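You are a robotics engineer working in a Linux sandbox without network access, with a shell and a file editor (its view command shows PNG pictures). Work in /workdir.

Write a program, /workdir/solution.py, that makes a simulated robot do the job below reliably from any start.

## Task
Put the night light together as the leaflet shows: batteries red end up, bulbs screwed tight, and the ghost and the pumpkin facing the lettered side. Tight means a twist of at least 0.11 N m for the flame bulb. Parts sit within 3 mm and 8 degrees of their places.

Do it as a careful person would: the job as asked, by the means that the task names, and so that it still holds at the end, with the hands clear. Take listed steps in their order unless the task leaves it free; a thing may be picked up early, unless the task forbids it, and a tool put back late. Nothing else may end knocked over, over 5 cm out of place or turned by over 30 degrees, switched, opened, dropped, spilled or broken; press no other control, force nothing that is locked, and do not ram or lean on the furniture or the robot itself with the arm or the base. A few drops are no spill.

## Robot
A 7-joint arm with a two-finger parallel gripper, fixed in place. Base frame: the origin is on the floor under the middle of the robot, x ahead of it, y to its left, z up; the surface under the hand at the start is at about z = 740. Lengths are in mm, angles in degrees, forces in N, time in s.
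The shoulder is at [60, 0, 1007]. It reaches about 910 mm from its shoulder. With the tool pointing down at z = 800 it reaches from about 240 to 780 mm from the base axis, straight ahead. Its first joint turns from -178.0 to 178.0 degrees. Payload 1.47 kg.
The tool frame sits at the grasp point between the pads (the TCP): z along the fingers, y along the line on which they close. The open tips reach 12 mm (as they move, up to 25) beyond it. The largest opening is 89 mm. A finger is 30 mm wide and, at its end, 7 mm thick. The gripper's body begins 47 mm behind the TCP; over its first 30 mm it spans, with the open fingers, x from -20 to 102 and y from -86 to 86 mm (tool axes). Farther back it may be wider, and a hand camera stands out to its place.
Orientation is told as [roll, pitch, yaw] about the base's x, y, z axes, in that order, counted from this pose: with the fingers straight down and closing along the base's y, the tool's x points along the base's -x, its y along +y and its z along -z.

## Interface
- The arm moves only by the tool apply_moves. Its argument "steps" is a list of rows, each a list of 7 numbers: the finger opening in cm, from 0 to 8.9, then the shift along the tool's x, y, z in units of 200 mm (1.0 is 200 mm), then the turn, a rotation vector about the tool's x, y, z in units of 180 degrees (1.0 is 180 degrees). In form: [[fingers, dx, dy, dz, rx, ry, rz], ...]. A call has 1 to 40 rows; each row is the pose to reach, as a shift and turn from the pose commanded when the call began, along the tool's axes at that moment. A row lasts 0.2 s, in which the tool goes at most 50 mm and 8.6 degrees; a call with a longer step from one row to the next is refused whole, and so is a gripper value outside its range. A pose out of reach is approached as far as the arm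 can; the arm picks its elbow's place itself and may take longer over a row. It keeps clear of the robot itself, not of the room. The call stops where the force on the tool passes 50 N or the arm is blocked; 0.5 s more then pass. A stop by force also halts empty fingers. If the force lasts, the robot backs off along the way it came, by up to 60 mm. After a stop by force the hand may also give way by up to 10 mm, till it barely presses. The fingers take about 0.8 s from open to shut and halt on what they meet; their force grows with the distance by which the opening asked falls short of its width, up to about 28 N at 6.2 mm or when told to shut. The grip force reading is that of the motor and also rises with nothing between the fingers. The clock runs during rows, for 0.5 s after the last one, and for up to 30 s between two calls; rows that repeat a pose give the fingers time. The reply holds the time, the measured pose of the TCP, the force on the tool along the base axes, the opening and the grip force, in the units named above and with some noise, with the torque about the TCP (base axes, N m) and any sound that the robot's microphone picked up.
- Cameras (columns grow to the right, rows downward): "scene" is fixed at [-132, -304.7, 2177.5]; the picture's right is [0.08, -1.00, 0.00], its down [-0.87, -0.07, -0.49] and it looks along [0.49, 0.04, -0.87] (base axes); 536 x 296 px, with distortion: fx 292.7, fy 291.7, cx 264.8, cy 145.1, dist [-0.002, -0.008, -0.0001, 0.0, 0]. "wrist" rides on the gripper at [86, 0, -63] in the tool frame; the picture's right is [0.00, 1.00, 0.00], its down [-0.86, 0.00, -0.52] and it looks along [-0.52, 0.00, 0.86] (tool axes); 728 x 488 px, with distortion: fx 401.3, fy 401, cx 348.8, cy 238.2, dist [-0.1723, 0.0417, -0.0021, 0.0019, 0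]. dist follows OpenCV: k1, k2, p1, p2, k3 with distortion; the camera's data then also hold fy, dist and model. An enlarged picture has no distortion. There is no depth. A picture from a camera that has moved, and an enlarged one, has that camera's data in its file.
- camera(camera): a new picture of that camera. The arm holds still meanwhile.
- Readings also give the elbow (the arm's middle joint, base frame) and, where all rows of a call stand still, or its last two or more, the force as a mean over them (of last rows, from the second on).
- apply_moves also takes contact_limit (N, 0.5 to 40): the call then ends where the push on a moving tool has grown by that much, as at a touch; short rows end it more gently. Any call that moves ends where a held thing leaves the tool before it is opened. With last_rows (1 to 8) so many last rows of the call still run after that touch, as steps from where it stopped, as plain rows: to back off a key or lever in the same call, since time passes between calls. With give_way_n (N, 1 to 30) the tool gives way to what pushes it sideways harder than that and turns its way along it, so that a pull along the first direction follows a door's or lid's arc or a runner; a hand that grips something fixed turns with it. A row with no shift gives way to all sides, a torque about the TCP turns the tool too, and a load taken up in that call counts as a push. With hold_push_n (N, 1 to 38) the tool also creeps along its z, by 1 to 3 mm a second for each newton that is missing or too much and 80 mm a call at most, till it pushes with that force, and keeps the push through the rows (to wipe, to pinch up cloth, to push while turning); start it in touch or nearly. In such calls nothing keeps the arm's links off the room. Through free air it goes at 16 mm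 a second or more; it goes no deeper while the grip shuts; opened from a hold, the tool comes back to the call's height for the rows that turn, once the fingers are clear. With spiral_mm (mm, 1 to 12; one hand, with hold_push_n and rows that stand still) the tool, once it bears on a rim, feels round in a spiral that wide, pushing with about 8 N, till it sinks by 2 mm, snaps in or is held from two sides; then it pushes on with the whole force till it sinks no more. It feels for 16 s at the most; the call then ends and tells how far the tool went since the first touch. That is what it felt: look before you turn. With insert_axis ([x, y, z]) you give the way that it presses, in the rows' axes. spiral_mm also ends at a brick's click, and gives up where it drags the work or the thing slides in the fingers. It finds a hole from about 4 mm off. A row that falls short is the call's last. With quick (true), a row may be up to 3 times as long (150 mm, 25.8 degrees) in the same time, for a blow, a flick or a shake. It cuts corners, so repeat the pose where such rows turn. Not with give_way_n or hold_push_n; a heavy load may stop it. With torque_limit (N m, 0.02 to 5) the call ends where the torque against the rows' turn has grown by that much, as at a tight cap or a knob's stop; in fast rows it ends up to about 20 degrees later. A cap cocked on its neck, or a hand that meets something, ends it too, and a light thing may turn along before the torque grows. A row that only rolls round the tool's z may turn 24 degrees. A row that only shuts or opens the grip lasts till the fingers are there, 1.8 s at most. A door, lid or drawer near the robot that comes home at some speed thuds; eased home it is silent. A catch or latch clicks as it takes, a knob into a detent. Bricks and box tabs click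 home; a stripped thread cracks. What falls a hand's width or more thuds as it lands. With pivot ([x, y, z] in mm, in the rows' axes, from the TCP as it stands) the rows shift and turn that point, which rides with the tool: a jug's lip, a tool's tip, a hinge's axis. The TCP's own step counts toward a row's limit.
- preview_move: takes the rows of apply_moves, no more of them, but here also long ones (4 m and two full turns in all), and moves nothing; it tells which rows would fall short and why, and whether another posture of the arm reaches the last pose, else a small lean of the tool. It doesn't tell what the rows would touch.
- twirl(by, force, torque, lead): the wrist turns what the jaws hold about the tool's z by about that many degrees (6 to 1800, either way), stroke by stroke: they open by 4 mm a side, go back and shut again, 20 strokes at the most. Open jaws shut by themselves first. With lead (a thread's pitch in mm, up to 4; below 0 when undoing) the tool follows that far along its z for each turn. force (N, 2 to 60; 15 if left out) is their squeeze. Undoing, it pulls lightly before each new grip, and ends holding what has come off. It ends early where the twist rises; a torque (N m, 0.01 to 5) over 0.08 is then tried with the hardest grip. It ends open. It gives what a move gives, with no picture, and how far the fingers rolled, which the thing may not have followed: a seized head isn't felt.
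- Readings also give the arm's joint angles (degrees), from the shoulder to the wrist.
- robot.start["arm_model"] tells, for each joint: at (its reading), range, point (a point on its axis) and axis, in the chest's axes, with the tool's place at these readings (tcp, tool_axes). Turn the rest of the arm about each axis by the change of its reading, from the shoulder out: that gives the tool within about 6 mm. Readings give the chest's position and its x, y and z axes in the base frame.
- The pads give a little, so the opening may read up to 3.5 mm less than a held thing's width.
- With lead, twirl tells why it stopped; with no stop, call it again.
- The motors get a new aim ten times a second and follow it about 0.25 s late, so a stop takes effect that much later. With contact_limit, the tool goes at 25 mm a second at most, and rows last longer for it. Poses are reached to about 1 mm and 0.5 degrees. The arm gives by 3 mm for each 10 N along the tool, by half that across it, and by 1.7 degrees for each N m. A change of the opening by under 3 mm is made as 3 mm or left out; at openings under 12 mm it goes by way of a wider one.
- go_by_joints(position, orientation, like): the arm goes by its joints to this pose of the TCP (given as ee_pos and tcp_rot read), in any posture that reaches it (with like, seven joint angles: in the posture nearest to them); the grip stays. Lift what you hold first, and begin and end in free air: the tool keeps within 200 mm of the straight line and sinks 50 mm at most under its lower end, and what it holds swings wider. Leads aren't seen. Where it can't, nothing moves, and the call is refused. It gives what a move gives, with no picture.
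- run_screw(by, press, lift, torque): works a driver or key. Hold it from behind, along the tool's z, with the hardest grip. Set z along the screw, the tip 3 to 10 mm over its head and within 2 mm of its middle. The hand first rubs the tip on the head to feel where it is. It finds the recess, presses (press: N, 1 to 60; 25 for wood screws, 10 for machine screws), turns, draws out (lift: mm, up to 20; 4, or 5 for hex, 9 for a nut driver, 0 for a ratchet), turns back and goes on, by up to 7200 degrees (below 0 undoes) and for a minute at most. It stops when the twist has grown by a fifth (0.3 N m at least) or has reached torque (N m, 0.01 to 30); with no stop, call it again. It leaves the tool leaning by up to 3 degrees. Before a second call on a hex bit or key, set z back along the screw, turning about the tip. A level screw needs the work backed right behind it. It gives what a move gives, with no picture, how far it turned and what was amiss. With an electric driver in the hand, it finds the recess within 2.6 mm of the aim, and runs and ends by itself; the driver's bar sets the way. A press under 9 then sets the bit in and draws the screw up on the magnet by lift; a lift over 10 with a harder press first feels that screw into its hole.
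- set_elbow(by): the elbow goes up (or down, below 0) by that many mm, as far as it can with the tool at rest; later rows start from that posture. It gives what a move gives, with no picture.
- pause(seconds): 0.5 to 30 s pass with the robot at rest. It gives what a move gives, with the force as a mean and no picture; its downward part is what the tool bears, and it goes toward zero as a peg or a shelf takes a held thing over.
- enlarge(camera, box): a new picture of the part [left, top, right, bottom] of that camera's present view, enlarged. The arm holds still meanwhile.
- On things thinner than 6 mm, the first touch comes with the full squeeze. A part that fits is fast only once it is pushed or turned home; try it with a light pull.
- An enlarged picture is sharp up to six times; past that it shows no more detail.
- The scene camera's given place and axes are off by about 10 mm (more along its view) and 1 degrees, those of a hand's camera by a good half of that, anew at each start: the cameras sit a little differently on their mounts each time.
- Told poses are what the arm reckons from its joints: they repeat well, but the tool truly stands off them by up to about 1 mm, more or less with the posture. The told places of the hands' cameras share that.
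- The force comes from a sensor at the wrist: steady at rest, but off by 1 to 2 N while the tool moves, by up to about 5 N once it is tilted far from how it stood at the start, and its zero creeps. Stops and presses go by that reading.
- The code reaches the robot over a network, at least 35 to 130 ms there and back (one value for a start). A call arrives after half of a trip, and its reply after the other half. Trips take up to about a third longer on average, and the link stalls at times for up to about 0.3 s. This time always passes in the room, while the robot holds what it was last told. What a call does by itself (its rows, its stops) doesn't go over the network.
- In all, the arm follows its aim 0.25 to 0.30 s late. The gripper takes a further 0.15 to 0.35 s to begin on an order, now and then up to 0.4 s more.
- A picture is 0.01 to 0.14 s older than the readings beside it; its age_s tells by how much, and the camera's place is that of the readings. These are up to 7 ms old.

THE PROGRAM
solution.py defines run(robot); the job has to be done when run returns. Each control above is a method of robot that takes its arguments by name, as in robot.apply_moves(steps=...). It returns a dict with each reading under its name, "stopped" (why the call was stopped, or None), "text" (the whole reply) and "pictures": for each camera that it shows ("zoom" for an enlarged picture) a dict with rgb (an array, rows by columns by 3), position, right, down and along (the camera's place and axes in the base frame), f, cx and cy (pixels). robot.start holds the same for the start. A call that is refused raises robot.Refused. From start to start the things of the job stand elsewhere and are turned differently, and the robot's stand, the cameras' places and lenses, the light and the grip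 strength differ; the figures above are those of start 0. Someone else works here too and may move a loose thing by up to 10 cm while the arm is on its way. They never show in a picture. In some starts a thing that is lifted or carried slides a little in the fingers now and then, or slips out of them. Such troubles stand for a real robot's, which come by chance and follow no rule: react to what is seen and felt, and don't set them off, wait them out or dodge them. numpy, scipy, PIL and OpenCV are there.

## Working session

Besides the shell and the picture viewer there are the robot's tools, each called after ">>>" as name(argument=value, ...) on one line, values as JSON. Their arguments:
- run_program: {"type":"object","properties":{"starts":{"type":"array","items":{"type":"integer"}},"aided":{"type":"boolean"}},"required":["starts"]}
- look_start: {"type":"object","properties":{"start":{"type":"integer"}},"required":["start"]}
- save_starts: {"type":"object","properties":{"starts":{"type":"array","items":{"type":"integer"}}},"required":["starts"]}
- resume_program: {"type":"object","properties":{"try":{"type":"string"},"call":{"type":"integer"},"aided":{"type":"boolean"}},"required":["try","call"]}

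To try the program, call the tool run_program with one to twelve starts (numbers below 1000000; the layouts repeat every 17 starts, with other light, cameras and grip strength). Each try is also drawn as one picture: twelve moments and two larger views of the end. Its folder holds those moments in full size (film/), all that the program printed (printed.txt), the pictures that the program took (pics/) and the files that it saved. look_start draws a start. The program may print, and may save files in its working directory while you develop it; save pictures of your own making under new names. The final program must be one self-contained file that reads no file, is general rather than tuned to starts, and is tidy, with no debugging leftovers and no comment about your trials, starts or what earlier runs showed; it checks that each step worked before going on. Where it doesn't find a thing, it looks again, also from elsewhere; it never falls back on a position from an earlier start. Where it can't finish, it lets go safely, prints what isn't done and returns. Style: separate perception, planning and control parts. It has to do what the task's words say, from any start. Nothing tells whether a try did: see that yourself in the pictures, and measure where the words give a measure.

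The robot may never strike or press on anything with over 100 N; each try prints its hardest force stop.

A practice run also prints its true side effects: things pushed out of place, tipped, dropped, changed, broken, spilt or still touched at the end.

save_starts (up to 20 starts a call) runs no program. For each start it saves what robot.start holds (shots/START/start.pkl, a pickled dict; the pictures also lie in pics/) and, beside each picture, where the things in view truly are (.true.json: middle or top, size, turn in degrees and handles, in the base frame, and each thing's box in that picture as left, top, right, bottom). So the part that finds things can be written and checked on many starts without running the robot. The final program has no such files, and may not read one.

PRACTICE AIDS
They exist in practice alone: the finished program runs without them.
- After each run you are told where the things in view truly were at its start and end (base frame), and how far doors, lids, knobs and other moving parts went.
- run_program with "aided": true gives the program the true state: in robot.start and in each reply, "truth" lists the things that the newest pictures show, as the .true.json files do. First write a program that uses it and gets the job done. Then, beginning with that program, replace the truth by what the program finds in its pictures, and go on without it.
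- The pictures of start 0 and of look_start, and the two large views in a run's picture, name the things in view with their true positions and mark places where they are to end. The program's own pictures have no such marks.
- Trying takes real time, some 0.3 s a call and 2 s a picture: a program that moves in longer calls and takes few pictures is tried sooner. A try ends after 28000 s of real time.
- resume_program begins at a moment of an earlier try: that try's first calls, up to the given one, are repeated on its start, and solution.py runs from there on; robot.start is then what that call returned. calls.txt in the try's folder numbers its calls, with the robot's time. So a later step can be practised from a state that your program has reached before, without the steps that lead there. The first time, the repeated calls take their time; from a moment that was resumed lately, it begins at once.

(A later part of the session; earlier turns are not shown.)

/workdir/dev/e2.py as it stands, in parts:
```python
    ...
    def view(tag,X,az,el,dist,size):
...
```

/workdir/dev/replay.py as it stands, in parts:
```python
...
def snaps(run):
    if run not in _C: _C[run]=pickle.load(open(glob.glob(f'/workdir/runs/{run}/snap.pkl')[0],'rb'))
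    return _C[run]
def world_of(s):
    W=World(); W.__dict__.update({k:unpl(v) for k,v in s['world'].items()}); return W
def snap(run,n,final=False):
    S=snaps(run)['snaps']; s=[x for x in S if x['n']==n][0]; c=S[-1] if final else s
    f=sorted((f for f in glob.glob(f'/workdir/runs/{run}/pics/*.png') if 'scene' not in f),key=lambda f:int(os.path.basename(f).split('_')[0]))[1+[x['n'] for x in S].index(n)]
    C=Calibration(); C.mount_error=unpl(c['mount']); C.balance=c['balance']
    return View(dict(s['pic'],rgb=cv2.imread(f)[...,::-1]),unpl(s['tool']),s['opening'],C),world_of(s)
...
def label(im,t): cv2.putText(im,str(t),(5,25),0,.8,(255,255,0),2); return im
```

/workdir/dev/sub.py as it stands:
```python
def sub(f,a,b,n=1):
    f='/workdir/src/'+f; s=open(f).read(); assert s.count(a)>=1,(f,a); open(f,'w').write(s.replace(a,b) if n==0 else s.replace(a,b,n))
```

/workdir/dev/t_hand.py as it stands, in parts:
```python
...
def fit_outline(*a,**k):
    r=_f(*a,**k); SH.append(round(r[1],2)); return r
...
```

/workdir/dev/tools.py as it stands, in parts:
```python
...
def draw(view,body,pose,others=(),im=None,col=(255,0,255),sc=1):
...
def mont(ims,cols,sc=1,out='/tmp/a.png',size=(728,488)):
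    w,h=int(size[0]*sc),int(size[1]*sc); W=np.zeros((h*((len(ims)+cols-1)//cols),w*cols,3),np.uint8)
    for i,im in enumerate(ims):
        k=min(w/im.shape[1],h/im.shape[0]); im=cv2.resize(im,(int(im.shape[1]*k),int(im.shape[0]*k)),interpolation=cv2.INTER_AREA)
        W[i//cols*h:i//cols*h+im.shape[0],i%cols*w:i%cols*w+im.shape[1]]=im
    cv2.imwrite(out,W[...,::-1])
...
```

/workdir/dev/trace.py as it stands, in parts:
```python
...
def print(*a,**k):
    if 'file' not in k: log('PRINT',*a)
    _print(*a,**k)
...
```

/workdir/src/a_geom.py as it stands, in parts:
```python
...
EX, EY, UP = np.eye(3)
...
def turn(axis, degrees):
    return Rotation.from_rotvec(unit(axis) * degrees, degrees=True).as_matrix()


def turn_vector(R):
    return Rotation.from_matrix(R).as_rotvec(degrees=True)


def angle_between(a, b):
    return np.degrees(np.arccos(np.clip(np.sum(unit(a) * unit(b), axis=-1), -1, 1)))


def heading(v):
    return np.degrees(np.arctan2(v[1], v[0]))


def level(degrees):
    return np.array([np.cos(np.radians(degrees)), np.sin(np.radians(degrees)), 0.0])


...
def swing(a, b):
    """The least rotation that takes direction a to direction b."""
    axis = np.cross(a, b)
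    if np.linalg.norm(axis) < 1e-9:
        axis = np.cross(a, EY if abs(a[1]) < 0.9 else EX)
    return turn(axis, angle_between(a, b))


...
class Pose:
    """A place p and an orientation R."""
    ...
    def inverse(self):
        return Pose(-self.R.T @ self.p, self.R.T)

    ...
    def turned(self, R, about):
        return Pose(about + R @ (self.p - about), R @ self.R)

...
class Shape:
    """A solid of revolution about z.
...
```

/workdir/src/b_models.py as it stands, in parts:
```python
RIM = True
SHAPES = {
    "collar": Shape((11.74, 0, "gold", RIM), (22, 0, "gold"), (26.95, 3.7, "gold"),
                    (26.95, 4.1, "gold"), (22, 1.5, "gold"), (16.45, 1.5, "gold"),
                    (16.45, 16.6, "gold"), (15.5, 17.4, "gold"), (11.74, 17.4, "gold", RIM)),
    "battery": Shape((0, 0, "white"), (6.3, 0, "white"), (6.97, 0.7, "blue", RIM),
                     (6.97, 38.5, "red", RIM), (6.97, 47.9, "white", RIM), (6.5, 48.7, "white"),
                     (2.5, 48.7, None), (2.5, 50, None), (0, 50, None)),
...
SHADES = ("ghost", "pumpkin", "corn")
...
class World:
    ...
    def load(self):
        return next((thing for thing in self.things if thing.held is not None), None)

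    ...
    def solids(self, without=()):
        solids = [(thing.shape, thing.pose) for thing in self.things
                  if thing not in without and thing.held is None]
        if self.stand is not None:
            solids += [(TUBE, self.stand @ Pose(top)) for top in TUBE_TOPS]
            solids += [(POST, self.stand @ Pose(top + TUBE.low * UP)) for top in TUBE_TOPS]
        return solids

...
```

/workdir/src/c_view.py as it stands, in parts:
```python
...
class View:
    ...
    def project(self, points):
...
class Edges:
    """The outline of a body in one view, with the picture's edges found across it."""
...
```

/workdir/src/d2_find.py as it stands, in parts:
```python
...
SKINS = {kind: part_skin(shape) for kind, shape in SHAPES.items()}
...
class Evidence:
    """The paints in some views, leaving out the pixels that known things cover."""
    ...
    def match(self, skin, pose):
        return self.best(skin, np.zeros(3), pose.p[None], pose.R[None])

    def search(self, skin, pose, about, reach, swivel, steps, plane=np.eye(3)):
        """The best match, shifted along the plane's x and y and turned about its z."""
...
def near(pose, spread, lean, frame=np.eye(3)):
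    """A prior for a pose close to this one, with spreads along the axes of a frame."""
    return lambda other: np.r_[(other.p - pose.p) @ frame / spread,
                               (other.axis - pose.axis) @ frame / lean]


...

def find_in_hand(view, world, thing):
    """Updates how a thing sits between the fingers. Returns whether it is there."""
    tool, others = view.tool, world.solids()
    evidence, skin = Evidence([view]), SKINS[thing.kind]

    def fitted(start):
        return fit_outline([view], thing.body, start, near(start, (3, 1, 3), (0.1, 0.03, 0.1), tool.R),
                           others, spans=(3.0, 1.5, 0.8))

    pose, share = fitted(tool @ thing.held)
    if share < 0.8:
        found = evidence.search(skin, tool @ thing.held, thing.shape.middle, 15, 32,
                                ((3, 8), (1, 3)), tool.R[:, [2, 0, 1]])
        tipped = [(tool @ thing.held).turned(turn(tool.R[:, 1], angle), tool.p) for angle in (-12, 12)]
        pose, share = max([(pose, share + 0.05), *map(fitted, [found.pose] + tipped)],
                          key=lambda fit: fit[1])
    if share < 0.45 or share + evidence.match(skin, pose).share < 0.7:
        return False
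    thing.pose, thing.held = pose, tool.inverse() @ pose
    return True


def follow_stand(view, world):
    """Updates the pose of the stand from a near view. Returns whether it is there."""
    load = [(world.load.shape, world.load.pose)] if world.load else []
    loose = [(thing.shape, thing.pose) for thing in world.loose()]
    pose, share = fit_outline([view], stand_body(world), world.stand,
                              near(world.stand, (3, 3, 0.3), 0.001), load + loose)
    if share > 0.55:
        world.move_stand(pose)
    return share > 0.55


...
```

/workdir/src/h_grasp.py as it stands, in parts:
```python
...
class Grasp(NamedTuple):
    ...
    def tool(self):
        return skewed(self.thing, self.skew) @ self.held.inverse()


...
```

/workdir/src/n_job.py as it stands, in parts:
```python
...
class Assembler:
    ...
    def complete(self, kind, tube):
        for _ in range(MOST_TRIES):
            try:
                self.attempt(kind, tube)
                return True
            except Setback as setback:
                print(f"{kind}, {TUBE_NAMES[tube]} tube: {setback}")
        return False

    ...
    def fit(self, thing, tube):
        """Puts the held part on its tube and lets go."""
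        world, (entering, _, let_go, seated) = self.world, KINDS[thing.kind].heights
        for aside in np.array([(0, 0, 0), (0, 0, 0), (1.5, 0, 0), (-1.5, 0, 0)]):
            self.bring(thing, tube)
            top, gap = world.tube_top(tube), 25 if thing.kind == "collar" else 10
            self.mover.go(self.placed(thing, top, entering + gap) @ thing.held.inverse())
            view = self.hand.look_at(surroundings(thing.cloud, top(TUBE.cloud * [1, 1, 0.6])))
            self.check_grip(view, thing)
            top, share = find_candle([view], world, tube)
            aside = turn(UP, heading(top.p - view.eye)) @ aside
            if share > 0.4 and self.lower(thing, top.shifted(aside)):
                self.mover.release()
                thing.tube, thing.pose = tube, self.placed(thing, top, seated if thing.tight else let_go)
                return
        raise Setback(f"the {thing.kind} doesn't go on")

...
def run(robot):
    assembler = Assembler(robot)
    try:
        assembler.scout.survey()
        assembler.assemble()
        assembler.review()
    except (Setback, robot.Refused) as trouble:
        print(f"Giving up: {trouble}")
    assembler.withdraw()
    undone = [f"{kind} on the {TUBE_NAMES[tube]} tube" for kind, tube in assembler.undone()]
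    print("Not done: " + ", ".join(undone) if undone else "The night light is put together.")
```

```bash
cd /workdir; export OMP_NUM_THREADS=1; awk '$1>=305 && $1<=345' runs/019_start19/dev.log | grep -v "  stop" | cut -c1-150; python3 - <<'E'
exec(open('/workdir/dev/replay.py').read())
ims=[]
for r,n in (('019_start19',317),('018_start23',347),('019_start21',356),('018_start29',358),('018_start26',313),('019_start35',102)):
    v,W=snap(r,n); t=W.load; st=v.tool@t.held
    p,s=fit_outline([v],t.body,st,near(st,(3,1,3),(0.1,0.03,0.1),v.tool.R),W.solids(),spans=(3.,1.5,.8))
    im=draw(v,t.body,p,sc=2); c=(v.project(p(t.shape.middle))*2).astype(int); y=min(max(0,c[1]-300),976-600)
    ims.append(label(im[y:y+600,c[0]-300:c[0]+300].copy(),r[4:]+' %d %.2f'%(n,s)))
mont(ims,3,1,size=(430,430))
E
```

```text
 307   871s  relocate pumpkin True 0.7 [0.  0.1 0. ] err [-1.7  0.4  0.1] tilt 0/0 yaw -0
 307   871s  face pumpkin True -1 err [-1.7  0.4  0.1] tilt 0/0 yaw -1
 307   871s GRASP pumpkin 1 ('pumpkin', 'fit', 'cost 1.2 skew 0 lean 10 pitch 10', array([533.3, 331.4, 774.1]))
 310   880s  relocate pumpkin True 0.77 [ 0.2 -0.2  0. ] err [-1.7  0.2  0.2] tilt 0/0 yaw -1
 314   888s  grip 53.2 25.0 [-0.1  0.1  0.3] [ 11.6  33.   23.1 111.3 -13.2  30.4 153.3]
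 317   893s  in_hand True 0.53 [-7.   0.9 -0.6] 19.3
 317   893s  face pumpkin False 0 err [-2.3 -1.7 -0.6] tilt 20/1 yaw 0
 317   893s  stand True 0.89 [ 0.6 -0.  -0.6]
 320   898s  untwist [ -0.8 -19.6  31.7 128.8   5.6  75.9 148.2] [ 32.4 -16.6   2.2 111.6  -3.   93.5 155.7]
 322   900s  in_hand True 0.51 [2.3 0.6 1.3] 5.5
 322   900s  face pumpkin False 0 err [-2.6 -1.7 -0.4] tilt 5/19 yaw -3
 322   900s  stand True 0.89 [-0.9 -0.6 -0.1]
 324   902s  in_hand True 0.45 [ 0.8 -0.  -0.6] 2.0
 324   902s  face pumpkin False 0 err [-2.5 -0.9  0.5] tilt 2/14 yaw -2
 324   902s  candle 0.95 [0.3 0.3 0.3]
 331   916s  lower True [-0.2  0.5 12.8] [1.8 1.9 0.6] [ 30.3 -18.5   2.6 143.9  -0.4  55.5 153.8]
 334   919s  candle 0.89 [ 0.3 -0.   0.4]
 334   919s  on_tube pumpkin True 0.81 [ 0.1 -0.5 11.6] err [-1.9  0.1  0.7] tilt 0/0 yaw -1
 334   919s  face pumpkin True 0 err [-1.9  0.1  0.7] tilt 0/0 yaw -1
 334   919s STEP ghost 0 real 1585 cpu 67
 340   934s  untwist [  97.1  -44.1  -35.1  142.   -32.1   73.3 -117.2] [  51.2  -25.1    0.8  122.2   -5.3   75.8 -142.2]
 342   936s  candle 0.9 [-0.5  0.   0.6]
 342   936s  on_tube ghost True 0.99 [-1.1 -0.6 11.7] err [-2.4 -0.4  1.6] tilt 1/0 yaw 1
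 342   936s  face ghost True -1 err [-2.4 -0.4  1.6] tilt 1/0 yaw -0
 342   936s STEP corn 2 real 1598 cpu 68
```

View /tmp/a.png

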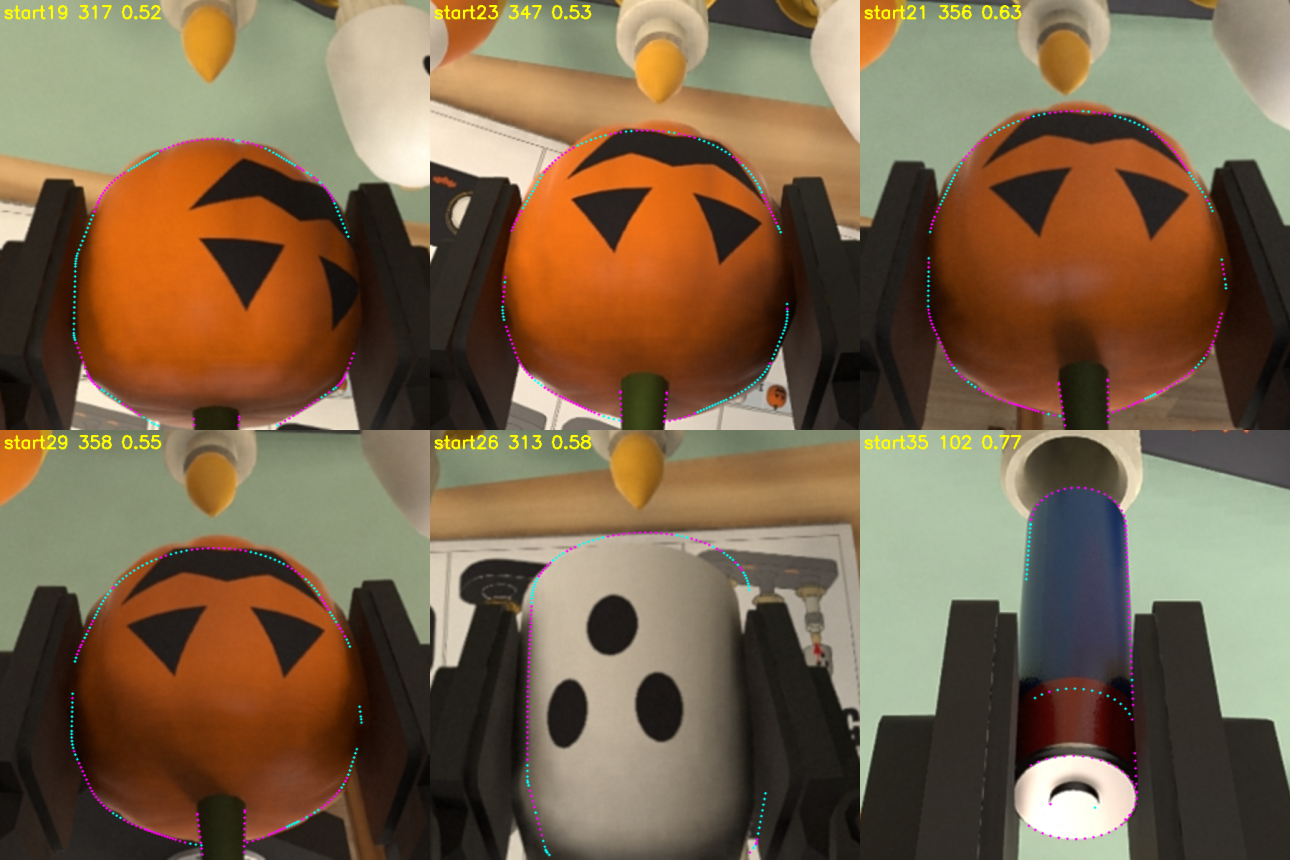

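```bash
cd /workdir; python3 - <<'E'
import re,glob,numpy as np
np.set_printoptions(suppress=True,precision=1,linewidth=200)
D={};T={}
for f in sorted(glob.glob('runs/01[5-9]*/dev.log')):
    kind=None; first=False; L=open(f).read().split('\n')
    for i,l in enumerate(L):
        m=re.search(r"GRASP \w+ \d \('(\w+)', '(\w+)'.*pitch (\S+)'",l)
        if m: kind=m[1]; first=True; pitch=m[3]
        m=re.search(r'in_hand (\w+) (\S+) \[(.*?)\] (\S+)',l)
        if m:
            d=np.array(m[3].split(),float); a=float(m[4])
            D.setdefault(kind,[]).append((first,float(m[2]),np.linalg.norm(d),a,f[5:-8],l.split()[0],d,pitch)); first=False
            k=re.search(r'face .* tilt (\d+)/(\d+)',L[i+1])
            if k: T.setdefault(kind,[]).append(k[1]+'/'+k[2])
for k,v in D.items():
    a=np.array([x[1:4] for x in v if x[0]]); print(k,len(a),'shift pct',np.percentile(a[:,1],[50,90,97]),'angle',np.percentile(a[:,2],[50,90,97]))
    print('   ',[(x[4],x[5],x[1],x[6].tolist(),x[3],x[7]) for x in v if (x[2]>5 or x[3]>6) and k not in('ghost','pumpkin')][:9])
for k in T: print(k,' '.join(T[k]))
E
```

```text
collar 93 shift pct [1.9 2.8 3.2] angle [1.1 1.5 1.7]
    [('015_start1', '57', 0.92, [-1.8, 0.1, -0.9], 7.1, '-0'), ('018_start20', '52', 0.91, [-1.9, 0.0, -0.9], 11.2, '-0'), ('018_start26', '57', 0.9, [-2.4, 0.1, -0.7], 9.2, '0'), ('018_start8', '126', 0.9, [-2.0, -0.1, -1.1], 7.1, '0'), ('019_start27', '53', 0.82, [-0.4, 0.2, -1.4], 7.4, '-0')]
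battery 110 shift pct [1.3 3.  4. ] angle [1.  2.8 3.3]
    [('015_start4', '215', 0.75, [-4.9, -0.4, 9.8], 6.1, '-0'), ('015_start4', '232', 0.99, [4.9, -0.2, -8.7], 3.7, '-0'), ('015_start4', '287', 0.76, [-3.2, -0.1, -0.4], 9.8, '40'), ('017_start4', '132', 0.89, [2.3, 0.2, -5.3], 4.5, '0'), ('019_start35', '114', 0.83, [12.6, -1.3, -7.1], 4.7, '0'), ('019_start35', '124', 0.73, [-10.7, 1.0, 4.4], 6.9, '0')]
bulb 110 shift pct [1.7 2.7 3.1] angle [0.8 2.3 3.9]
    [('017_start4', '191', 0.34, [-4.5, -1.1, 6.1], 9.0, '60'), ('017_start4', '220', 0.92, [8.6, 0.6, -6.2], 9.7, '60')]
ghost 35 shift pct [1.9 3.9 5.2] angle [1.  3.9 4.4]
    []
corn 28 shift pct [1.3 1.9 1.9] angle [0.3 0.6 0.8]
    []
pumpkin 36 shift pct [1.5 4.1 6.3] angle [ 2.   6.7 15.5]
    []
ghost 1/0 1/0 0/0 4/0 0/4 2/1 2/2 2/0 2/1 2/2 0/1 2/1 0/1 1/0 1/2 1/0 1/1 1/1 0/1 6/0 4/6 1/0 1/0 1/0 0/1 1/0 1/1 4/0 6/4 6/10 0/0 0/1 3/0 1/3 0/1 0/1 1/0 0/1 1/1 0/1 1/0 0/1 0/1 1/1 0/0 3/0 1/3 4/1 6/4 1/0 0/1 1/1 0/0 0/1 1/0 4/1 0/4 1/1 0/1 0/0 0/0 1/0 0/1 1/0 0/0
pumpkin 0/0 0/0 1/1 2/1 1/1 3/0 2/0 1/2 4/0 4/3 1/1 2/1 1/1 1/1 2/1 1/1 2/1 0/1 0/2 1/2 3/1 1/4 1/0 1/1 16/0 3/16 1/13 1/0 1/1 14/0 1/14 2/13 4/0 4/4 2/0 3/2 1/0 1/0 3/0 2/2 1/0 1/1 1/1 2/0 0/2 3/1 3/3 7/0 2/6 2/0 2/2 3/0 2/3 5/0 2/4 1/0 0/1 7/0 3/6 20/1 5/19 2/14 2/1 0/1 3/1 1/3 0/0 0/0 4/0 3/3 2/1 1/2 2/0 1/2 2/0 1/2 2/0 0/2
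```

```bash
cd /workdir; export OMP_NUM_THREADS=1 OPENBLAS_NUM_THREADS=1; cat > /tmp/e.py <<'E'
exec(open('/workdir/dev/sub.py').read())
s=open('/workdir/src/d2_find.py').read()
a=s.index('def find_in_hand'); b=s.index('def follow_stand')
s=s[:a]+'''def find_in_hand(view, world, thing):
    """Updates how a thing sits between the fingers. Returns whether it is there.

    The outline of a shade tells little of its tilt, which therefore takes more to change.
    """
    tool, start, others = view.tool, view.tool @ thing.held, world.solids()
    evidence, skin = Evidence([view]), SKINS[thing.kind]
    freedom, margin = (0.04, 0.28) if thing.kind in SHADES else (1.0, 0.13)

    def fitted(pose, freedom=1.0):
        prior = near(pose, (3, 1, 3), freedom * np.array([0.1, 0.03, 0.1]), tool.R)
        return fit_outline([view], thing.body, pose, prior, others, spans=(3.0, 1.5, 0.8))

    pose, share = fitted(start, freedom)
    if share < 0.8:
        starts = [start.turned(turn(tool.R[:, 1], angle), tool.p) for angle in (-12, 12)]
        starts.append(evidence.search(skin, start, thing.shape.middle, 15, 32, ((3, 8), (1, 3)),
                                      tool.R[:, [2, 0, 1]]).pose)
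        rival = max(map(fitted, starts), key=lambda fit: fit[1])
        if rival[1] > share + margin:
            pose, share = rival
    if share < 0.3 or share + evidence.match(skin, pose).share < 0.7:
        return False
    thing.pose, thing.held = pose, tool.inverse() @ pose
    return True


'''+s[b:]
open('/workdir/src/d2_find.py','w').write(s)
sub('n_job.py','''        for aside in np.array([(0, 0, 0), (0, 0, 0), (1.5, 0, 0), (-1.5, 0, 0)]):''','''        for farther in (0, 0, 1.5, -1.5, 3, -3):  # along the view, where the picture tells least''')
sub('n_job.py','''            aside = turn(UP, heading(top.p - view.eye)) @ aside
''','''            aside = farther * level(heading(top.p - view.eye))
''')
sub('n_job.py','''            except Setback as setback:
                print(f"withdrawing: {setback}")''','''            except (Setback, self.hand.robot.Refused) as trouble:
                print(f"withdrawing: {trouble}")''')
sub('n_job.py','''    except (Setback, robot.Refused) as trouble:
        print(f"Giving up: {trouble}")''','''    except Exception as trouble:  # whatever it is, the hand lets go safely first
        print(f"Giving up: {trouble!r}")''')
E
python3 /tmp/e.py
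cat > dev/t_hand.py <<'E'
exec(open('/workdir/dev/replay.py').read())
import re,time
cnt=0; _f=fit_outline; SH=[]; ST={}
def fit_outline(*a,**k):
    r=_f(*a,**k); SH.append(round(r[1],2)); return r
for run in sorted(sum((glob.glob('/workdir/runs/'+a) for a in sys.argv[1:]),[])):
    r=os.path.basename(run)
    try: ns=[s['n'] for s in snaps(r)['snaps']]
    except Exception: continue
    for l in open(run+'/dev.log'):
        m=re.match(r'\s*(\d+).* in_hand (\w+) (\S+) \[(.*?)\] (\S+)',l)
        if not m or int(m[1]) not in ns or int(m[1])>900: continue
        n=int(m[1]); W=world_of([s for s in snaps(r)['snaps'] if s['n']==n][0])
        if float(m[3])>.8 and W.load.kind not in SHADES: continue
        v,W=snap(r,n); t=W.load; h=t.held; SH.clear(); ok=find_in_hand(v,W,t); cnt+=1
        d=t.held.p-h.p; a=angle_between(h.axis,t.held.axis); ST.setdefault(t.kind,[]).append((SH[0],np.linalg.norm(d),a))
        if not ok or a>5 or np.linalg.norm(d)>5: print(r[4:],n,t.kind,'was',m[2],m[4],m[5],'now',ok,d.round(1),'%.1f'%a,SH,flush=True)
for k,v in ST.items(): print(k,len(v),np.percentile(v,[3,50,97],axis=0).T.round(2).tolist())
E
(python3 dev/t_hand.py '01[89]*' > /tmp/l1.txt 2>&1 &) ; python3 dev/t_hand.py '024*' ; sleep 20; cat /tmp/l1.txt
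```

```text
start211 231 battery was True -2.1 -1.2  2.4 1.5 now True [12.1  0.5 -4.5] 8.3 [0.62, 0.44, 0.8, 0.55]
start211 253 battery was True -0.4 -0.2  1.  0.4 now True [13.  -0.7 -5.5] 7.5 [0.62, 0.49, 0.76, 0.56]
start215 515 bulb was True -5.9  0.8  3.6 0.7 now True [ 2.9  0.5 -2.6] 11.9 [0.61, 0.55, 0.91, 0.21]
start215 517 bulb was True -1.3 -0.2  2.7 0.4 now True [ 9.3 -0.4 -5.5] 12.4 [0.57, 0.38, 0.95, 0.45]
start215 527 bulb was True -0.7 -0.5 -0.1 0.3 now True [10.  -0.8 -8.3] 11.7 [0.55, 0.36, 0.93, 0.36]
start215 529 bulb was True  1.1 -0.  -0.6 6.5 now True [10.1  0.  -7.3] 11.4 [0.68, 0.29, 0.9, 0.22]
start215 541 bulb was True -0.8 -0.8  1.  6.4 now True [-0.8 -0.8  1. ] 6.4 [0.64, 0.56, 0.53, 0.29]
start215 553 bulb was True -0.3  0.1 -0.  0.7 now True [ 9.6 -0.4 -7.4] 10.2 [0.65, 0.35, 0.92, 0.45]
start228 633 ghost was False 0. 0. 0. 0.0 now True [ 4.2 -0.6  2.8] 1.0 [0.5, 0.18, 0.81, 0.39]
start239 59 collar was True -1.4  0.2  9.1 1.7 now True [-1.4  0.2  9.1] 1.7 [0.48, 0.11, 0.74, 0.77]
start239 245 battery was True -0.4  0.4  1.8 0.5 now True [-5.1  0.8  9.5] 8.3 [0.68, 0.82, 0.43, 0.68]
battery 21 [[0.6, 0.71, 0.79], [0.6, 1.62, 13.42], [0.29, 1.26, 8.28]]
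bulb 9 [[0.55, 0.64, 0.77], [0.75, 3.95, 12.89], [0.89, 10.23, 12.31]]
ghost 38 [[0.52, 0.8, 0.98], [0.4, 1.31, 2.92], [0.0, 0.01, 0.07]]
corn 15 [[0.72, 0.91, 0.97], [0.31, 0.55, 2.03], [0.0, 0.03, 0.1]]
pumpkin 16 [[0.42, 0.58, 0.78], [0.52, 1.1, 2.05], [0.0, 0.01, 0.02]]
collar 1 [[0.48, 0.48, 0.48], [9.16, 9.16, 9.16], [1.74, 1.74, 1.74]]
start20 260 bulb was True  0.2  1.7 -1.7 5.8 now True [ 0.2  1.7 -1.7] 5.8 [0.73, 0.5, 0.47, 0.24]
start20 445 pumpkin was True -2.5  0.5  3.9 2.8 now True [-3.6  0.3  3.7] 0.0 [0.5, 0.49, 0.48, 0.48]
start26 313 ghost was True 1.7 0.6 3.3 4.0 now True [-0.7  0.4  5.1] 0.0 [0.56, 0.64, 0.62, 0.45]
start19 182 bulb was True -0.3 -0.2  0.1 1.6 now True [-4.5 -0.2  2.5] 4.8 [0.78, 0.92, 0.52, 0.68]
start19 322 pumpkin was True 2.3 0.6 1.3 5.5 now True [4.5 0.8 0.9] 10.0 [0.43, 0.42, 0.76, 0.51]
start28 379 ghost was True -0.7  0.3  4.1 4.0 now True [-2.5  1.   5.3] 0.0 [0.65, 0.43, 0.82, 0.67]
start35 124 battery was True -10.7   1.    4.4 6.9 now True [-10.9   1.    4.7] 6.6 [0.6, 0.76, 0.51, 0.73]
ghost 50 [[0.52, 0.74, 0.99], [0.27, 1.11, 4.24], [0.0, 0.01, 0.03]]
corn 40 [[0.84, 0.92, 0.97], [0.3, 0.76, 2.07], [0.0, 0.03, 0.08]]
pumpkin 42 [[0.5, 0.69, 0.87], [0.27, 0.76, 4.43], [0.0, 0.01, 0.02]]
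collar 5 [[0.53, 0.62, 0.79], [0.93, 1.89, 3.38], [0.84, 1.27, 1.66]]
battery 18 [[0.57, 0.76, 0.8], [0.64, 1.93, 7.97], [0.35, 0.85, 5.29]]
bulb 8 [[0.74, 0.78, 0.8], [0.31, 0.92, 4.61], [0.3, 0.73, 5.61]]
```

```bash
cd /workdir; awk '$1>=215 && $1<=275' runs/024_start211/dev.log | grep  "GRASP\|in_hand\|lower\|grip\|reloc\|PRINT\|on_tube" | cut -c1-130; echo; awk '$1>=85 && $1<=140' runs/019_start35/dev.log | grep  "GRASP\|in_hand\|lower\|grip\|reloc\|PRINT\|on_tube" | cut -c1-130;  python3 - <<'E'
exec(open('/workdir/dev/replay.py').read())
ims=[]
for r,n in (('024_start211',231),('019_start35',102),('019_start35',124)):
    v,W=snap(r,n); t=W.load
    for a in (0,12,-12)[:2] if n!=124 else (0,-12):
        st=(v.tool@t.held).turned(turn(v.tool.R[:,1],a),v.tool.p)
        p,s=fit_outline([v],t.body,st,near(st,(3,1,3),(0.1,0.03,0.1),v.tool.R),W.solids(),spans=(3.,1.5,.8))
        im=draw(v,t.body,p,sc=2); c=(v.project(p(t.shape.middle))*2).astype(int); y=min(max(0,c[1]-250),976-500)
        ims.append(label(im[y:y+500,c[0]-110:c[0]+110].copy(),'%d %.2f %.0f'%(n,s,angle_between(p.axis,-v.tool.axis))))
mont(ims,6,1,size=(220,500))
E
```

```text
 218   454s  relocate battery True 0.73 [-0.9  0.7  0.1] err [-0.8  0.  -0. ] tilt 0/0
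 222   462s  grip 13.9 20.3 [0.2 0.3 0.2] [ 24.5  25.8  -9.7 111.5   6.7  42.9 -85.3]
 225   468s  in_hand True 0.96 [-0.6  0.  -0.1] 0.8
 229   474s  in_hand True 0.86 [-1.5  0.3  2. ] 3.1
 231   476s  in_hand True 0.55 [-2.1 -1.2  2.4] 1.5
 238   485s  lower False [-0.3 -1.1 15.3] [ 0.2  0.3 -1.2] [  4.1  16.5 -27.1 100.3   5.2  66.2 -48.8]
 240   486s  in_hand True 0.59 [-0.1 -0.  -0.7] 0.3
 242   487s  in_hand True 0.54 [-0.8 -0.4  0.9] 0.4
 249   497s  lower False [ 0.2 -0.1 14.9] [-0.1 -0.2 -0.9] [  3.7  16.  -26.4 101.    4.8  65.2 -49.4]
 251   498s  in_hand True 0.61 [ 1.1  0.3 -1.2] 0.1
 253   499s  in_hand True 0.56 [-0.4 -0.2  1. ] 0.4
 259   509s  lower True [  0.1  -0.9 -22.4] [-1.   0.5 -0.6] [  3.2  17.5 -25.6 105.5   5.2  59.1 -49.1]
 262   512s  on_tube battery True 0.96 [  0.   0. -43.] err [-0.8  0.2  1.8] tilt 0/0
 262   512s GRASP bulb 0 ('bulb', 'fit', 'cost 3.1 skew 0 lean 40 pitch 50', array([ 610.4, -555. ,  755.2]))
 265   522s  relocate bulb True 1.0 [-1.1  0.   1.1] err [-1.7  0.1  1.1] tilt 90/90
 269   531s  grip 30.7 26.6 [-0.3  0.4 -0.2] [-40.5  63.3 -13.   63.9  66.8  33.4 -82.2]
 273   537s PRINT bulb, left tube: the bulb slipped out of the fingers

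  86   200s  lower True [  0.   -0.3 -62.5] [-0.1  0.1 -0.3] [ 24.7  31.2   8.6  95.6  -4.5  53.1 -38.3]
  89   203s  on_tube collar True 1.0 [ -0.4   0.4 -61.1] err [-0.4 -1.1  0.7] tilt 0/0
  89   203s GRASP battery 0 ('battery', 'fit', 'cost 0.1 skew 0 lean 0 pitch 0', array([279.3, 421.7, 771.2]))
  92   210s  relocate battery True 0.72 [-0.4  0.  -0.4] err [-1.1 -1.2 -0.1] tilt 0/0
  96   218s  grip 14.1 24.8 [-0.3  0.2  1.3] [ 39.2  16.9  23.7 126.4 -10.9  38.7 -35.6]
 100   224s  in_hand True 0.87 [-1.9 -0.1  1.2] 3.3
 102   225s  in_hand True 0.77 [-0.6 -0.2  1.3] 0.4
 109   234s  lower False [-0.4  0.5 14.6] [ 0.   0.6 -0.4] [ 28.   23.9  14.7  92.3  -7.7  68.6 -32.9]
 112   236s  in_hand True 0.83 [ 0.  -0.2 -0.9] 0.8
 114   237s  in_hand True 0.83 [12.6 -1.3 -7.1] 4.7
 121   245s  lower False [-0.5 -0.6 14.9] [-0.2  0.7 -0.5] [ 29.5  25.3  14.   90.9 -11.   72.  -31. ]
 124   247s  in_hand True 0.73 [-10.7   1.    4.4] 6.9
 127   250s  in_hand True 0.82 [-0.8  0.2  1.9] 1.6
 129   251s  in_hand True 0.76 [-0.9  0.3  0.9] 0.6
 137   263s  lower True [  0.3  -0.9 -23.5] [-0.1  0.2  0.1] [ 27.7  25.2  14.6  97.1  -8.9  62.1 -32.2]
 140   266s  on_tube battery True 1.0 [ -0.1   0.  -43. ] err [-0.9 -1.5  1.8] tilt 0/0
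 140   266s GRASP battery 2 ('battery', 'fit', 'cost 0.1 skew 0 lean 0 pitch -0', array([157.7, 454.9, 771. ]))
```

View /tmp/a.png

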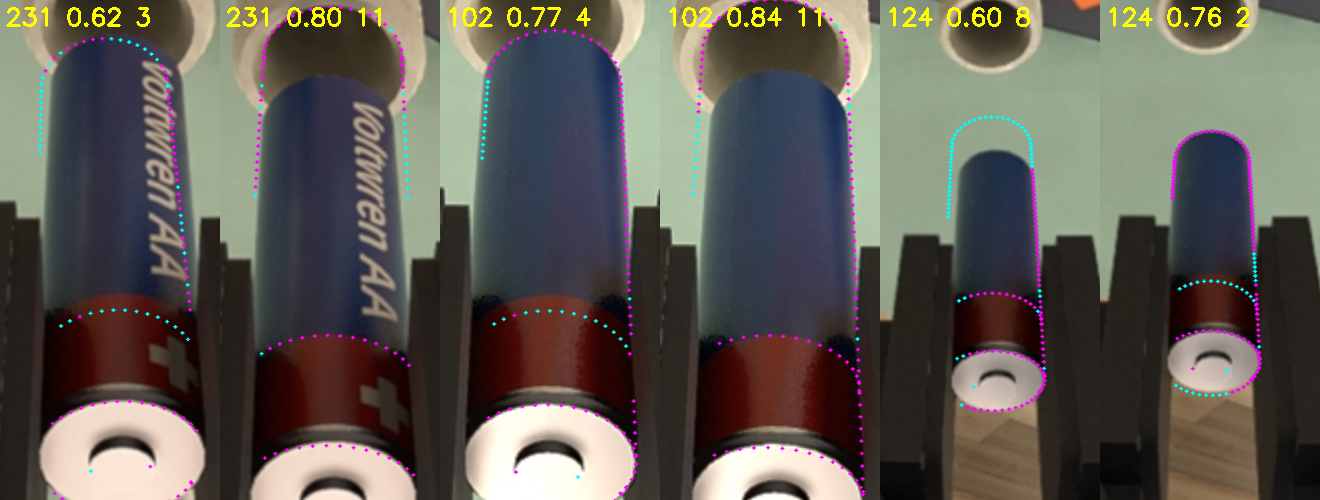

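```bash
cd /workdir; export OMP_NUM_THREADS=1 OPENBLAS_NUM_THREADS=1; cat > /tmp/b.py <<'E'
exec(open('/workdir/dev/replay.py').read())
import re
def bat(rim,z=48.7,r=6.5,b=38.5): return Shape((0, 0, "white"), (6.3, 0, "white"), (6.97, 0.7, "blue", RIM),(6.97, b, "red", RIM), (6.97, 47.9, "white")+(RIM,)*(1-rim), (r, z, "white")+(RIM,)*rim,(2.5, z, None), (2.5, 50, None), (0, 50, None))
V=[]
for run in sorted(glob.glob('/workdir/runs/01[89]*')):
    r=os.path.basename(run)
    try: S={s['n']:s for s in snaps(r)['snaps']}
    except Exception: continue
    k=0
    for l in open(run+'/dev.log'):
        m=re.search(r"GRASP \w+ \d \('(\w+)', '(\w+)'.*pitch (\S+)'",l)
        if m: k=2*(m[1]=='battery' and m[2]=='fit'); pitch=abs(int(m[3])); h=None
        if ' in_hand' in l and k:
            v,W=snap(r,int(l.split()[0])); h=h or W.load.held; V.append((pitch,k,v,W,h)); k-=1
print(len(V))
for name,sh,fr in (('old',bat(0),1),('rim',bat(1),1),('rim.1',bat(1),.1),('rim.04',bat(1),.04),('rim 6.3',bat(1,r=6.3),1),('b38',bat(1,b=38),1),('b39',bat(1,b=39),1)):
    R=[]
    for pitch,k,v,W,h in V:
        st=v.tool@h; p,s=fit_outline([v],[(sh,Pose())],st,near(st,(3,1,3),fr*np.array([.1,.03,.1]),v.tool.R),W.solids(),spans=(3.,1.5,.8))
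        q=v.tool.inverse()@p; R.append([pitch,k,s,*(q.p-h.p),turn_vector(swing(h.axis,q.axis))[1]])
    R=np.array(R)
    for lab,m in (('p0 zoom',(R[:,0]<15)&(R[:,1]==1)),('p0 far',(R[:,0]<15)&(R[:,1]==2)),('lying',R[:,0]>=15)):
        print(name.ljust(8),lab.ljust(8),m.sum(),'share/x/y/z/tilt mean',R[m,2:].mean(0),'sd',R[m,2:].std(0))
E
python3 /tmp/b.py
```

```text
126
old      p0 zoom  59 share/x/y/z/tilt mean [ 0.96 -0.    0.33 -0.22 -0.15] sd [0.05 0.81 0.63 1.51 1.28]
old      p0 far   59 share/x/y/z/tilt mean [ 0.9  -0.23  0.23  0.01  0.13] sd [0.09 0.84 0.71 1.23 1.32]
old      lying    8 share/x/y/z/tilt mean [ 0.92 -0.24  0.4   0.03 -1.14] sd [0.07 1.07 0.68 1.11 1.41]
rim      p0 zoom  59 share/x/y/z/tilt mean [ 0.98  0.07  0.32 -0.34 -0.26] sd [0.03 0.6  0.63 0.87 0.47]
rim      p0 far   59 share/x/y/z/tilt mean [ 0.93 -0.09  0.26 -0.21 -0.08] sd [0.07 0.63 0.7  0.7  0.43]
rim      lying    8 share/x/y/z/tilt mean [ 0.94 -0.42  0.38  0.65  0.73] sd [0.05 1.09 0.68 0.8  1.18]
rim.1    p0 zoom  59 share/x/y/z/tilt mean [ 0.93 -0.05  0.28 -0.12 -0.11] sd [0.09 0.61 0.66 0.78 0.14]
rim.1    p0 far   59 share/x/y/z/tilt mean [ 0.88 -0.16  0.28 -0.09 -0.03] sd [0.08 0.66 0.76 0.55 0.07]
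rim.1    lying    8 share/x/y/z/tilt mean [ 0.95 -0.52  0.46  0.69 -0.01] sd [0.03 0.96 0.79 0.84 0.08]
rim.04   p0 zoom  59 share/x/y/z/tilt mean [ 0.93 -0.09  0.28 -0.03 -0.02] sd [0.08 0.61 0.66 0.78 0.02]
rim.04   p0 far   59 share/x/y/z/tilt mean [ 0.87 -0.17  0.27 -0.06 -0.01] sd [0.08 0.68 0.76 0.56 0.01]
rim.04   lying    8 share/x/y/z/tilt mean [ 0.95 -0.52  0.46  0.68 -0.  ] sd [0.02 0.96 0.79 0.86 0.02]
rim 6.3  p0 zoom  59 share/x/y/z/tilt mean [ 0.98  0.48  0.31 -1.05 -0.7 ] sd [0.04 0.58 0.64 0.82 0.33]
rim 6.3  p0 far   59 share/x/y/z/tilt mean [ 0.93  0.27  0.25 -0.84 -0.5 ] sd [0.07 0.65 0.71 0.76 0.39]
rim 6.3  lying    8 share/x/y/z/tilt mean [ 0.94 -0.39  0.38  0.59  0.7 ] sd [0.05 1.07 0.68 0.81 1.13]
b38      p0 zoom  59 share/x/y/z/tilt mean [ 0.98 -0.28  0.33  0.29  0.39] sd [0.03 0.59 0.64 0.84 0.35]
b38      p0 far   59 share/x/y/z/tilt mean [ 0.93 -0.35  0.26  0.26  0.46] sd [0.06 0.63 0.7  0.69 0.39]
b38      lying    8 share/x/y/z/tilt mean [ 0.88 -0.48  0.38  0.57  0.1 ] sd [0.07 1.11 0.68 0.89 1.67]
b39      p0 zoom  59 share/x/y/z/tilt mean [ 0.91  0.22  0.3  -0.73 -0.85] sd [0.05 0.76 0.62 1.21 1.1 ]
b39      p0 far   59 share/x/y/z/tilt mean [ 0.83 -0.05  0.26 -0.34 -0.5 ] sd [0.07 0.69 0.69 0.88 0.85]
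b39      lying    8 share/x/y/z/tilt mean [ 0.94 -0.73  0.4   0.95 -1.43] sd [0.05 0.98 0.68 1.02 1.17]
```

```bash
cd /workdir; export OMP_NUM_THREADS=1 OPENBLAS_NUM_THREADS=1; python3 - <<'E'
exec(open('/workdir/dev/sub.py').read())
sub('b_models.py','''(6.97, 38.5, "red", RIM), (6.97, 47.9, "white", RIM), (6.5, 48.7, "white"),''','''(6.97, 38.4, "red", RIM), (6.97, 47.9, "white"), (6.5, 48.7, "white", RIM),''')
sub('d2_find.py','for angle in (-12, 12)]','for angle in (0, -12, 12)]')
sub('d2_find.py','(0.04, 0.28) if thing.kind in SHADES else (1.0, 0.13)','(0.04, 0.28) if thing.kind in SHADES else (1.0, 0.15)')
E
cat > /tmp/b.py <<'E'
exec(open('/workdir/dev/replay.py').read())
import re
V=[];F={}
for run in sorted(glob.glob('/workdir/runs/01[89]*')):
    r=os.path.basename(run)
    try: S={s['n']:s for s in snaps(r)['snaps']}
    except Exception: continue
    k=0
    for l in open(run+'/dev.log'):
        m=re.search(r"GRASP \w+ \d \('(\w+)', '(\w+)'.*pitch (\S+)'",l)
        if m: kind=m[1]; k=2*(m[1] in('collar','bulb') and m[2]=='fit'); pitch=abs(int(m[3])); h=None; first=True
        if ' in_hand' in l and k:
            v,W=snap(r,int(l.split()[0])); h=h or W.load.held; V.append([kind,pitch,k,v,W,h,r,int(l.split()[0]),None]); k-=1
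        if ' lower' in l and first:
            F.setdefault(kind,[]).append('True' in l); first=False
            if kind in ('collar','bulb'): V[-1][-1]='True' in l
print({k:(len(v),len(v)-sum(v)) for k,v in F.items()})
R={}
for kind,pitch,k,v,W,h,r,n,ok in V:
    sh=SHAPES[kind]; st=v.tool@h; p,s=fit_outline([v],[(sh,Pose())],st,near(st,(3,1,3),np.array([.1,.03,.1]),v.tool.R),W.solids(),spans=(3.,1.5,.8))
    q=v.tool.inverse()@p; row=[s,*(q.p-h.p),*turn_vector(swing(h.axis,q.axis))[:2]]; R.setdefault((kind,pitch>=15,k),[]).append(row)
    if ok is False: print('  failed',r,n,kind,pitch,np.array(row))
for k,v in R.items(): print(k,len(v),np.mean(v,0),'sd',np.std(v,0))
E
python3 /tmp/b.py
```

```text
bash:  7515 Killed                     python3 /tmp/b.py
```

```bash
cd /workdir; export OMP_NUM_THREADS=1 OPENBLAS_NUM_THREADS=1; sed -i 's/^    sh=SHAPES\[kind\]; st=/    v=__import__("copy").copy(v); sh=SHAPES[kind]; st=/' /tmp/b.py; python3 /tmp/b.py
```

```text
{'collar': (63, 11), 'battery': (63, 5), 'bulb': (61, 6), 'ghost': (23, 0), 'corn': (20, 0), 'pumpkin': (20, 0)}
  failed 018_start13 198 bulb 80 [ 0.96 -0.24 -1.12  0.21 -0.05  0.13]
  failed 018_start20 42 collar 0 [ 0.97 -2.11  2.11  2.35  0.06 -0.97]
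  failed 018_start24 62 collar 0 [ 0.97 -0.73  0.28  0.21  0.16 -1.38]
  failed 018_start24 105 collar 0 [ 0.97 -1.35 -0.53  0.74  0.21 -1.55]
  failed 018_start24 332 bulb 50 [ 0.89  0.75 -0.19  0.35  0.12  0.4 ]
  failed 018_start26 45 collar 0 [ 1.   -1.68 -0.66  1.58  0.1  -1.12]
  failed 018_start32 39 collar 0 [ 0.99 -0.41  0.74  0.71  0.09 -1.36]
  failed 018_start33 71 collar 0 [ 0.92 -2.77  0.49  1.23 -0.1  -1.42]
  failed 018_start8 48 collar 0 [ 0.99 -0.16  0.62  0.55  0.07 -0.82]
  failed 018_start8 117 collar 0 [ 0.99 -0.72 -0.12  0.41  0.2  -1.16]
  failed 019_start25 51 collar 0 [ 1.   -1.15  0.57  0.17  0.2  -1.1 ]
  failed 019_start25 240 bulb 50 [ 0.8   0.74 -0.76 -1.86  0.33 -0.2 ]
  failed 019_start27 39 collar 0 [ 0.9  -0.5   1.5   1.62  0.22 -1.37]
  failed 019_start27 97 collar 0 [ 0.94 -1.65  0.61  2.36  0.52 -1.26]
  failed 019_start27 191 bulb 40 [ 0.98 -0.37 -0.01  1.63 -0.01 -0.54]
  failed 019_start30 233 bulb 80 [ 0.97  0.76 -0.    1.96 -0.02  0.09]
  failed 019_start35 193 bulb 50 [ 0.93 -0.91 -0.83 -0.92  0.16 -1.82]
('collar', False, 2) 59 [ 0.94 -1.24 -0.07  0.84 -0.02 -1.12] sd [0.03 0.72 0.85 0.61 0.2  0.29]
('collar', False, 1) 59 [ 0.97 -1.25  0.05  0.96 -0.03 -1.08] sd [0.02 0.71 0.84 0.59 0.2  0.27]
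('bulb', True, 2) 62 [ 0.92 -0.36  0.12  0.5  -0.08 -0.27] sd [0.06 1.06 0.85 1.16 0.3  1.48]
('bulb', True, 1) 62 [ 0.93 -0.39  0.11  0.85 -0.06 -0.54] sd [0.06 1.05 0.89 1.12 0.28 1.43]
('collar', True, 2) 4 [ 0.72 -0.25  0.08  0.3   0.19 -0.4 ] sd [0.18 1.35 0.84 1.44 0.29 1.07]
('collar', True, 1) 4 [ 0.78  1.22  0.33 -1.18 -0.08  0.5 ] sd [0.13 0.16 0.81 0.61 0.09 0.8 ]
```

```bash
cd /workdir; export OMP_NUM_THREADS=1 OPENBLAS_NUM_THREADS=1; cat > /tmp/c.py <<'E'
exec(open('/workdir/dev/replay.py').read())
import re
def gather(want,runs='01[89]*'):
  for run in sorted(glob.glob('/workdir/runs/'+runs)):
    r=os.path.basename(run)
    try: S={s['n']:s for s in snaps(r)['snaps']}
    except Exception: continue
    k=0
    for l in open(run+'/dev.log'):
        m=re.search(r"GRASP \w+ \d \('(\w+)', '(\w+)'.*pitch (\S+)'",l)
        if m: k=2*(m[1]==want and m[2]=='fit' and abs(int(m[3]))<5); h=None
        if ' in_hand' in l and k:
            v,W=snap(r,int(l.split()[0])); h=h or W.load.held; k-=1
            if k==0: yield v,W,h,r
if __name__=='__main__':
  G={}; ims=[]; X=[]
  for i,(v,W,h,r) in enumerate(gather('collar')):
    sh=SHAPES['collar']; st=v.tool@h; p,s=fit_outline([v],[(sh,Pose())],st,near(st,(3,1,.01),np.array([.0001]*3),v.tool.R),W.solids(),spans=(3.,1.5,.8))
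    X.append([s,*((v.tool.inverse()@p).p-h.p)])
    e=Edges(v,[(sh,Pose())],p,W.solids(),1.2); g,w=e.match(p,.6); out=np.sign(np.sum(e.across*(e.start-p(e.points*[0,0,1])),1))
    az=angle_between((e.start-p.p)*[1,1,0],(v.eye-p.p)*[1,1,0])
    for q,gg,ww,o,a in zip(e.points,g,w,out,az):
        if ww>.05: G.setdefault((round(np.hypot(*q[:2]),1),round(q[2],1) if q[2]>16.5 or q[2]<4.2 else 9,int(a//45)),[]).append(gg*o)
    if i in(3,20): ims.append(draw(v,[(sh,Pose())],p,sc=2)[200:900,300:1150].copy())
  print(np.mean(X,0),np.std(X,0))
  for k in sorted(G):
    if len(G[k])>100: print(k,len(G[k]),'%.2f +- %.2f'%(np.median(G[k]),np.std(G[k])))
  mont(ims,2,1,size=(680,560))
E
python3 /tmp/c.py
```

```text
[ 0.9  -0.19  0.05  0.  ] [0.13 0.73 0.85 0.  ]
(np.float64(11.7), np.float64(0.0), 3) 1081 0.23 +- 0.18
(np.float64(11.7), np.float64(17.4), 0) 1066 0.27 +- 0.15
(np.float64(11.7), np.float64(17.4), 1) 1039 0.13 +- 0.16
(np.float64(11.7), np.float64(17.4), 2) 1051 -0.12 +- 0.16
(np.float64(11.7), np.float64(17.4), 3) 1072 -0.21 +- 0.16
(np.float64(15.5), np.float64(17.4), 3) 924 -0.07 +- 0.18
(np.float64(16.0), np.float64(17.0), 3) 116 -0.03 +- 0.19
(np.float64(16.4), 9, 1) 148 -0.02 +- 0.08
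(np.float64(16.4), np.float64(16.6), 2) 411 -0.16 +- 0.21
(np.float64(16.4), np.float64(16.6), 3) 326 -0.07 +- 0.20
(np.float64(16.5), 9, 1) 114 0.02 +- 0.12
(np.float64(16.5), np.float64(16.6), 2) 370 -0.10 +- 0.22
(np.float64(16.5), np.float64(16.6), 3) 237 -0.07 +- 0.19
(np.float64(26.9), np.float64(3.7), 0) 1316 -0.08 +- 0.15
(np.float64(26.9), np.float64(3.7), 1) 420 -0.04 +- 0.15
(np.float64(27.0), np.float64(3.7), 0) 1151 -0.08 +- 0.20
(np.float64(27.0), np.float64(3.7), 1) 315 -0.01 +- 0.20
```

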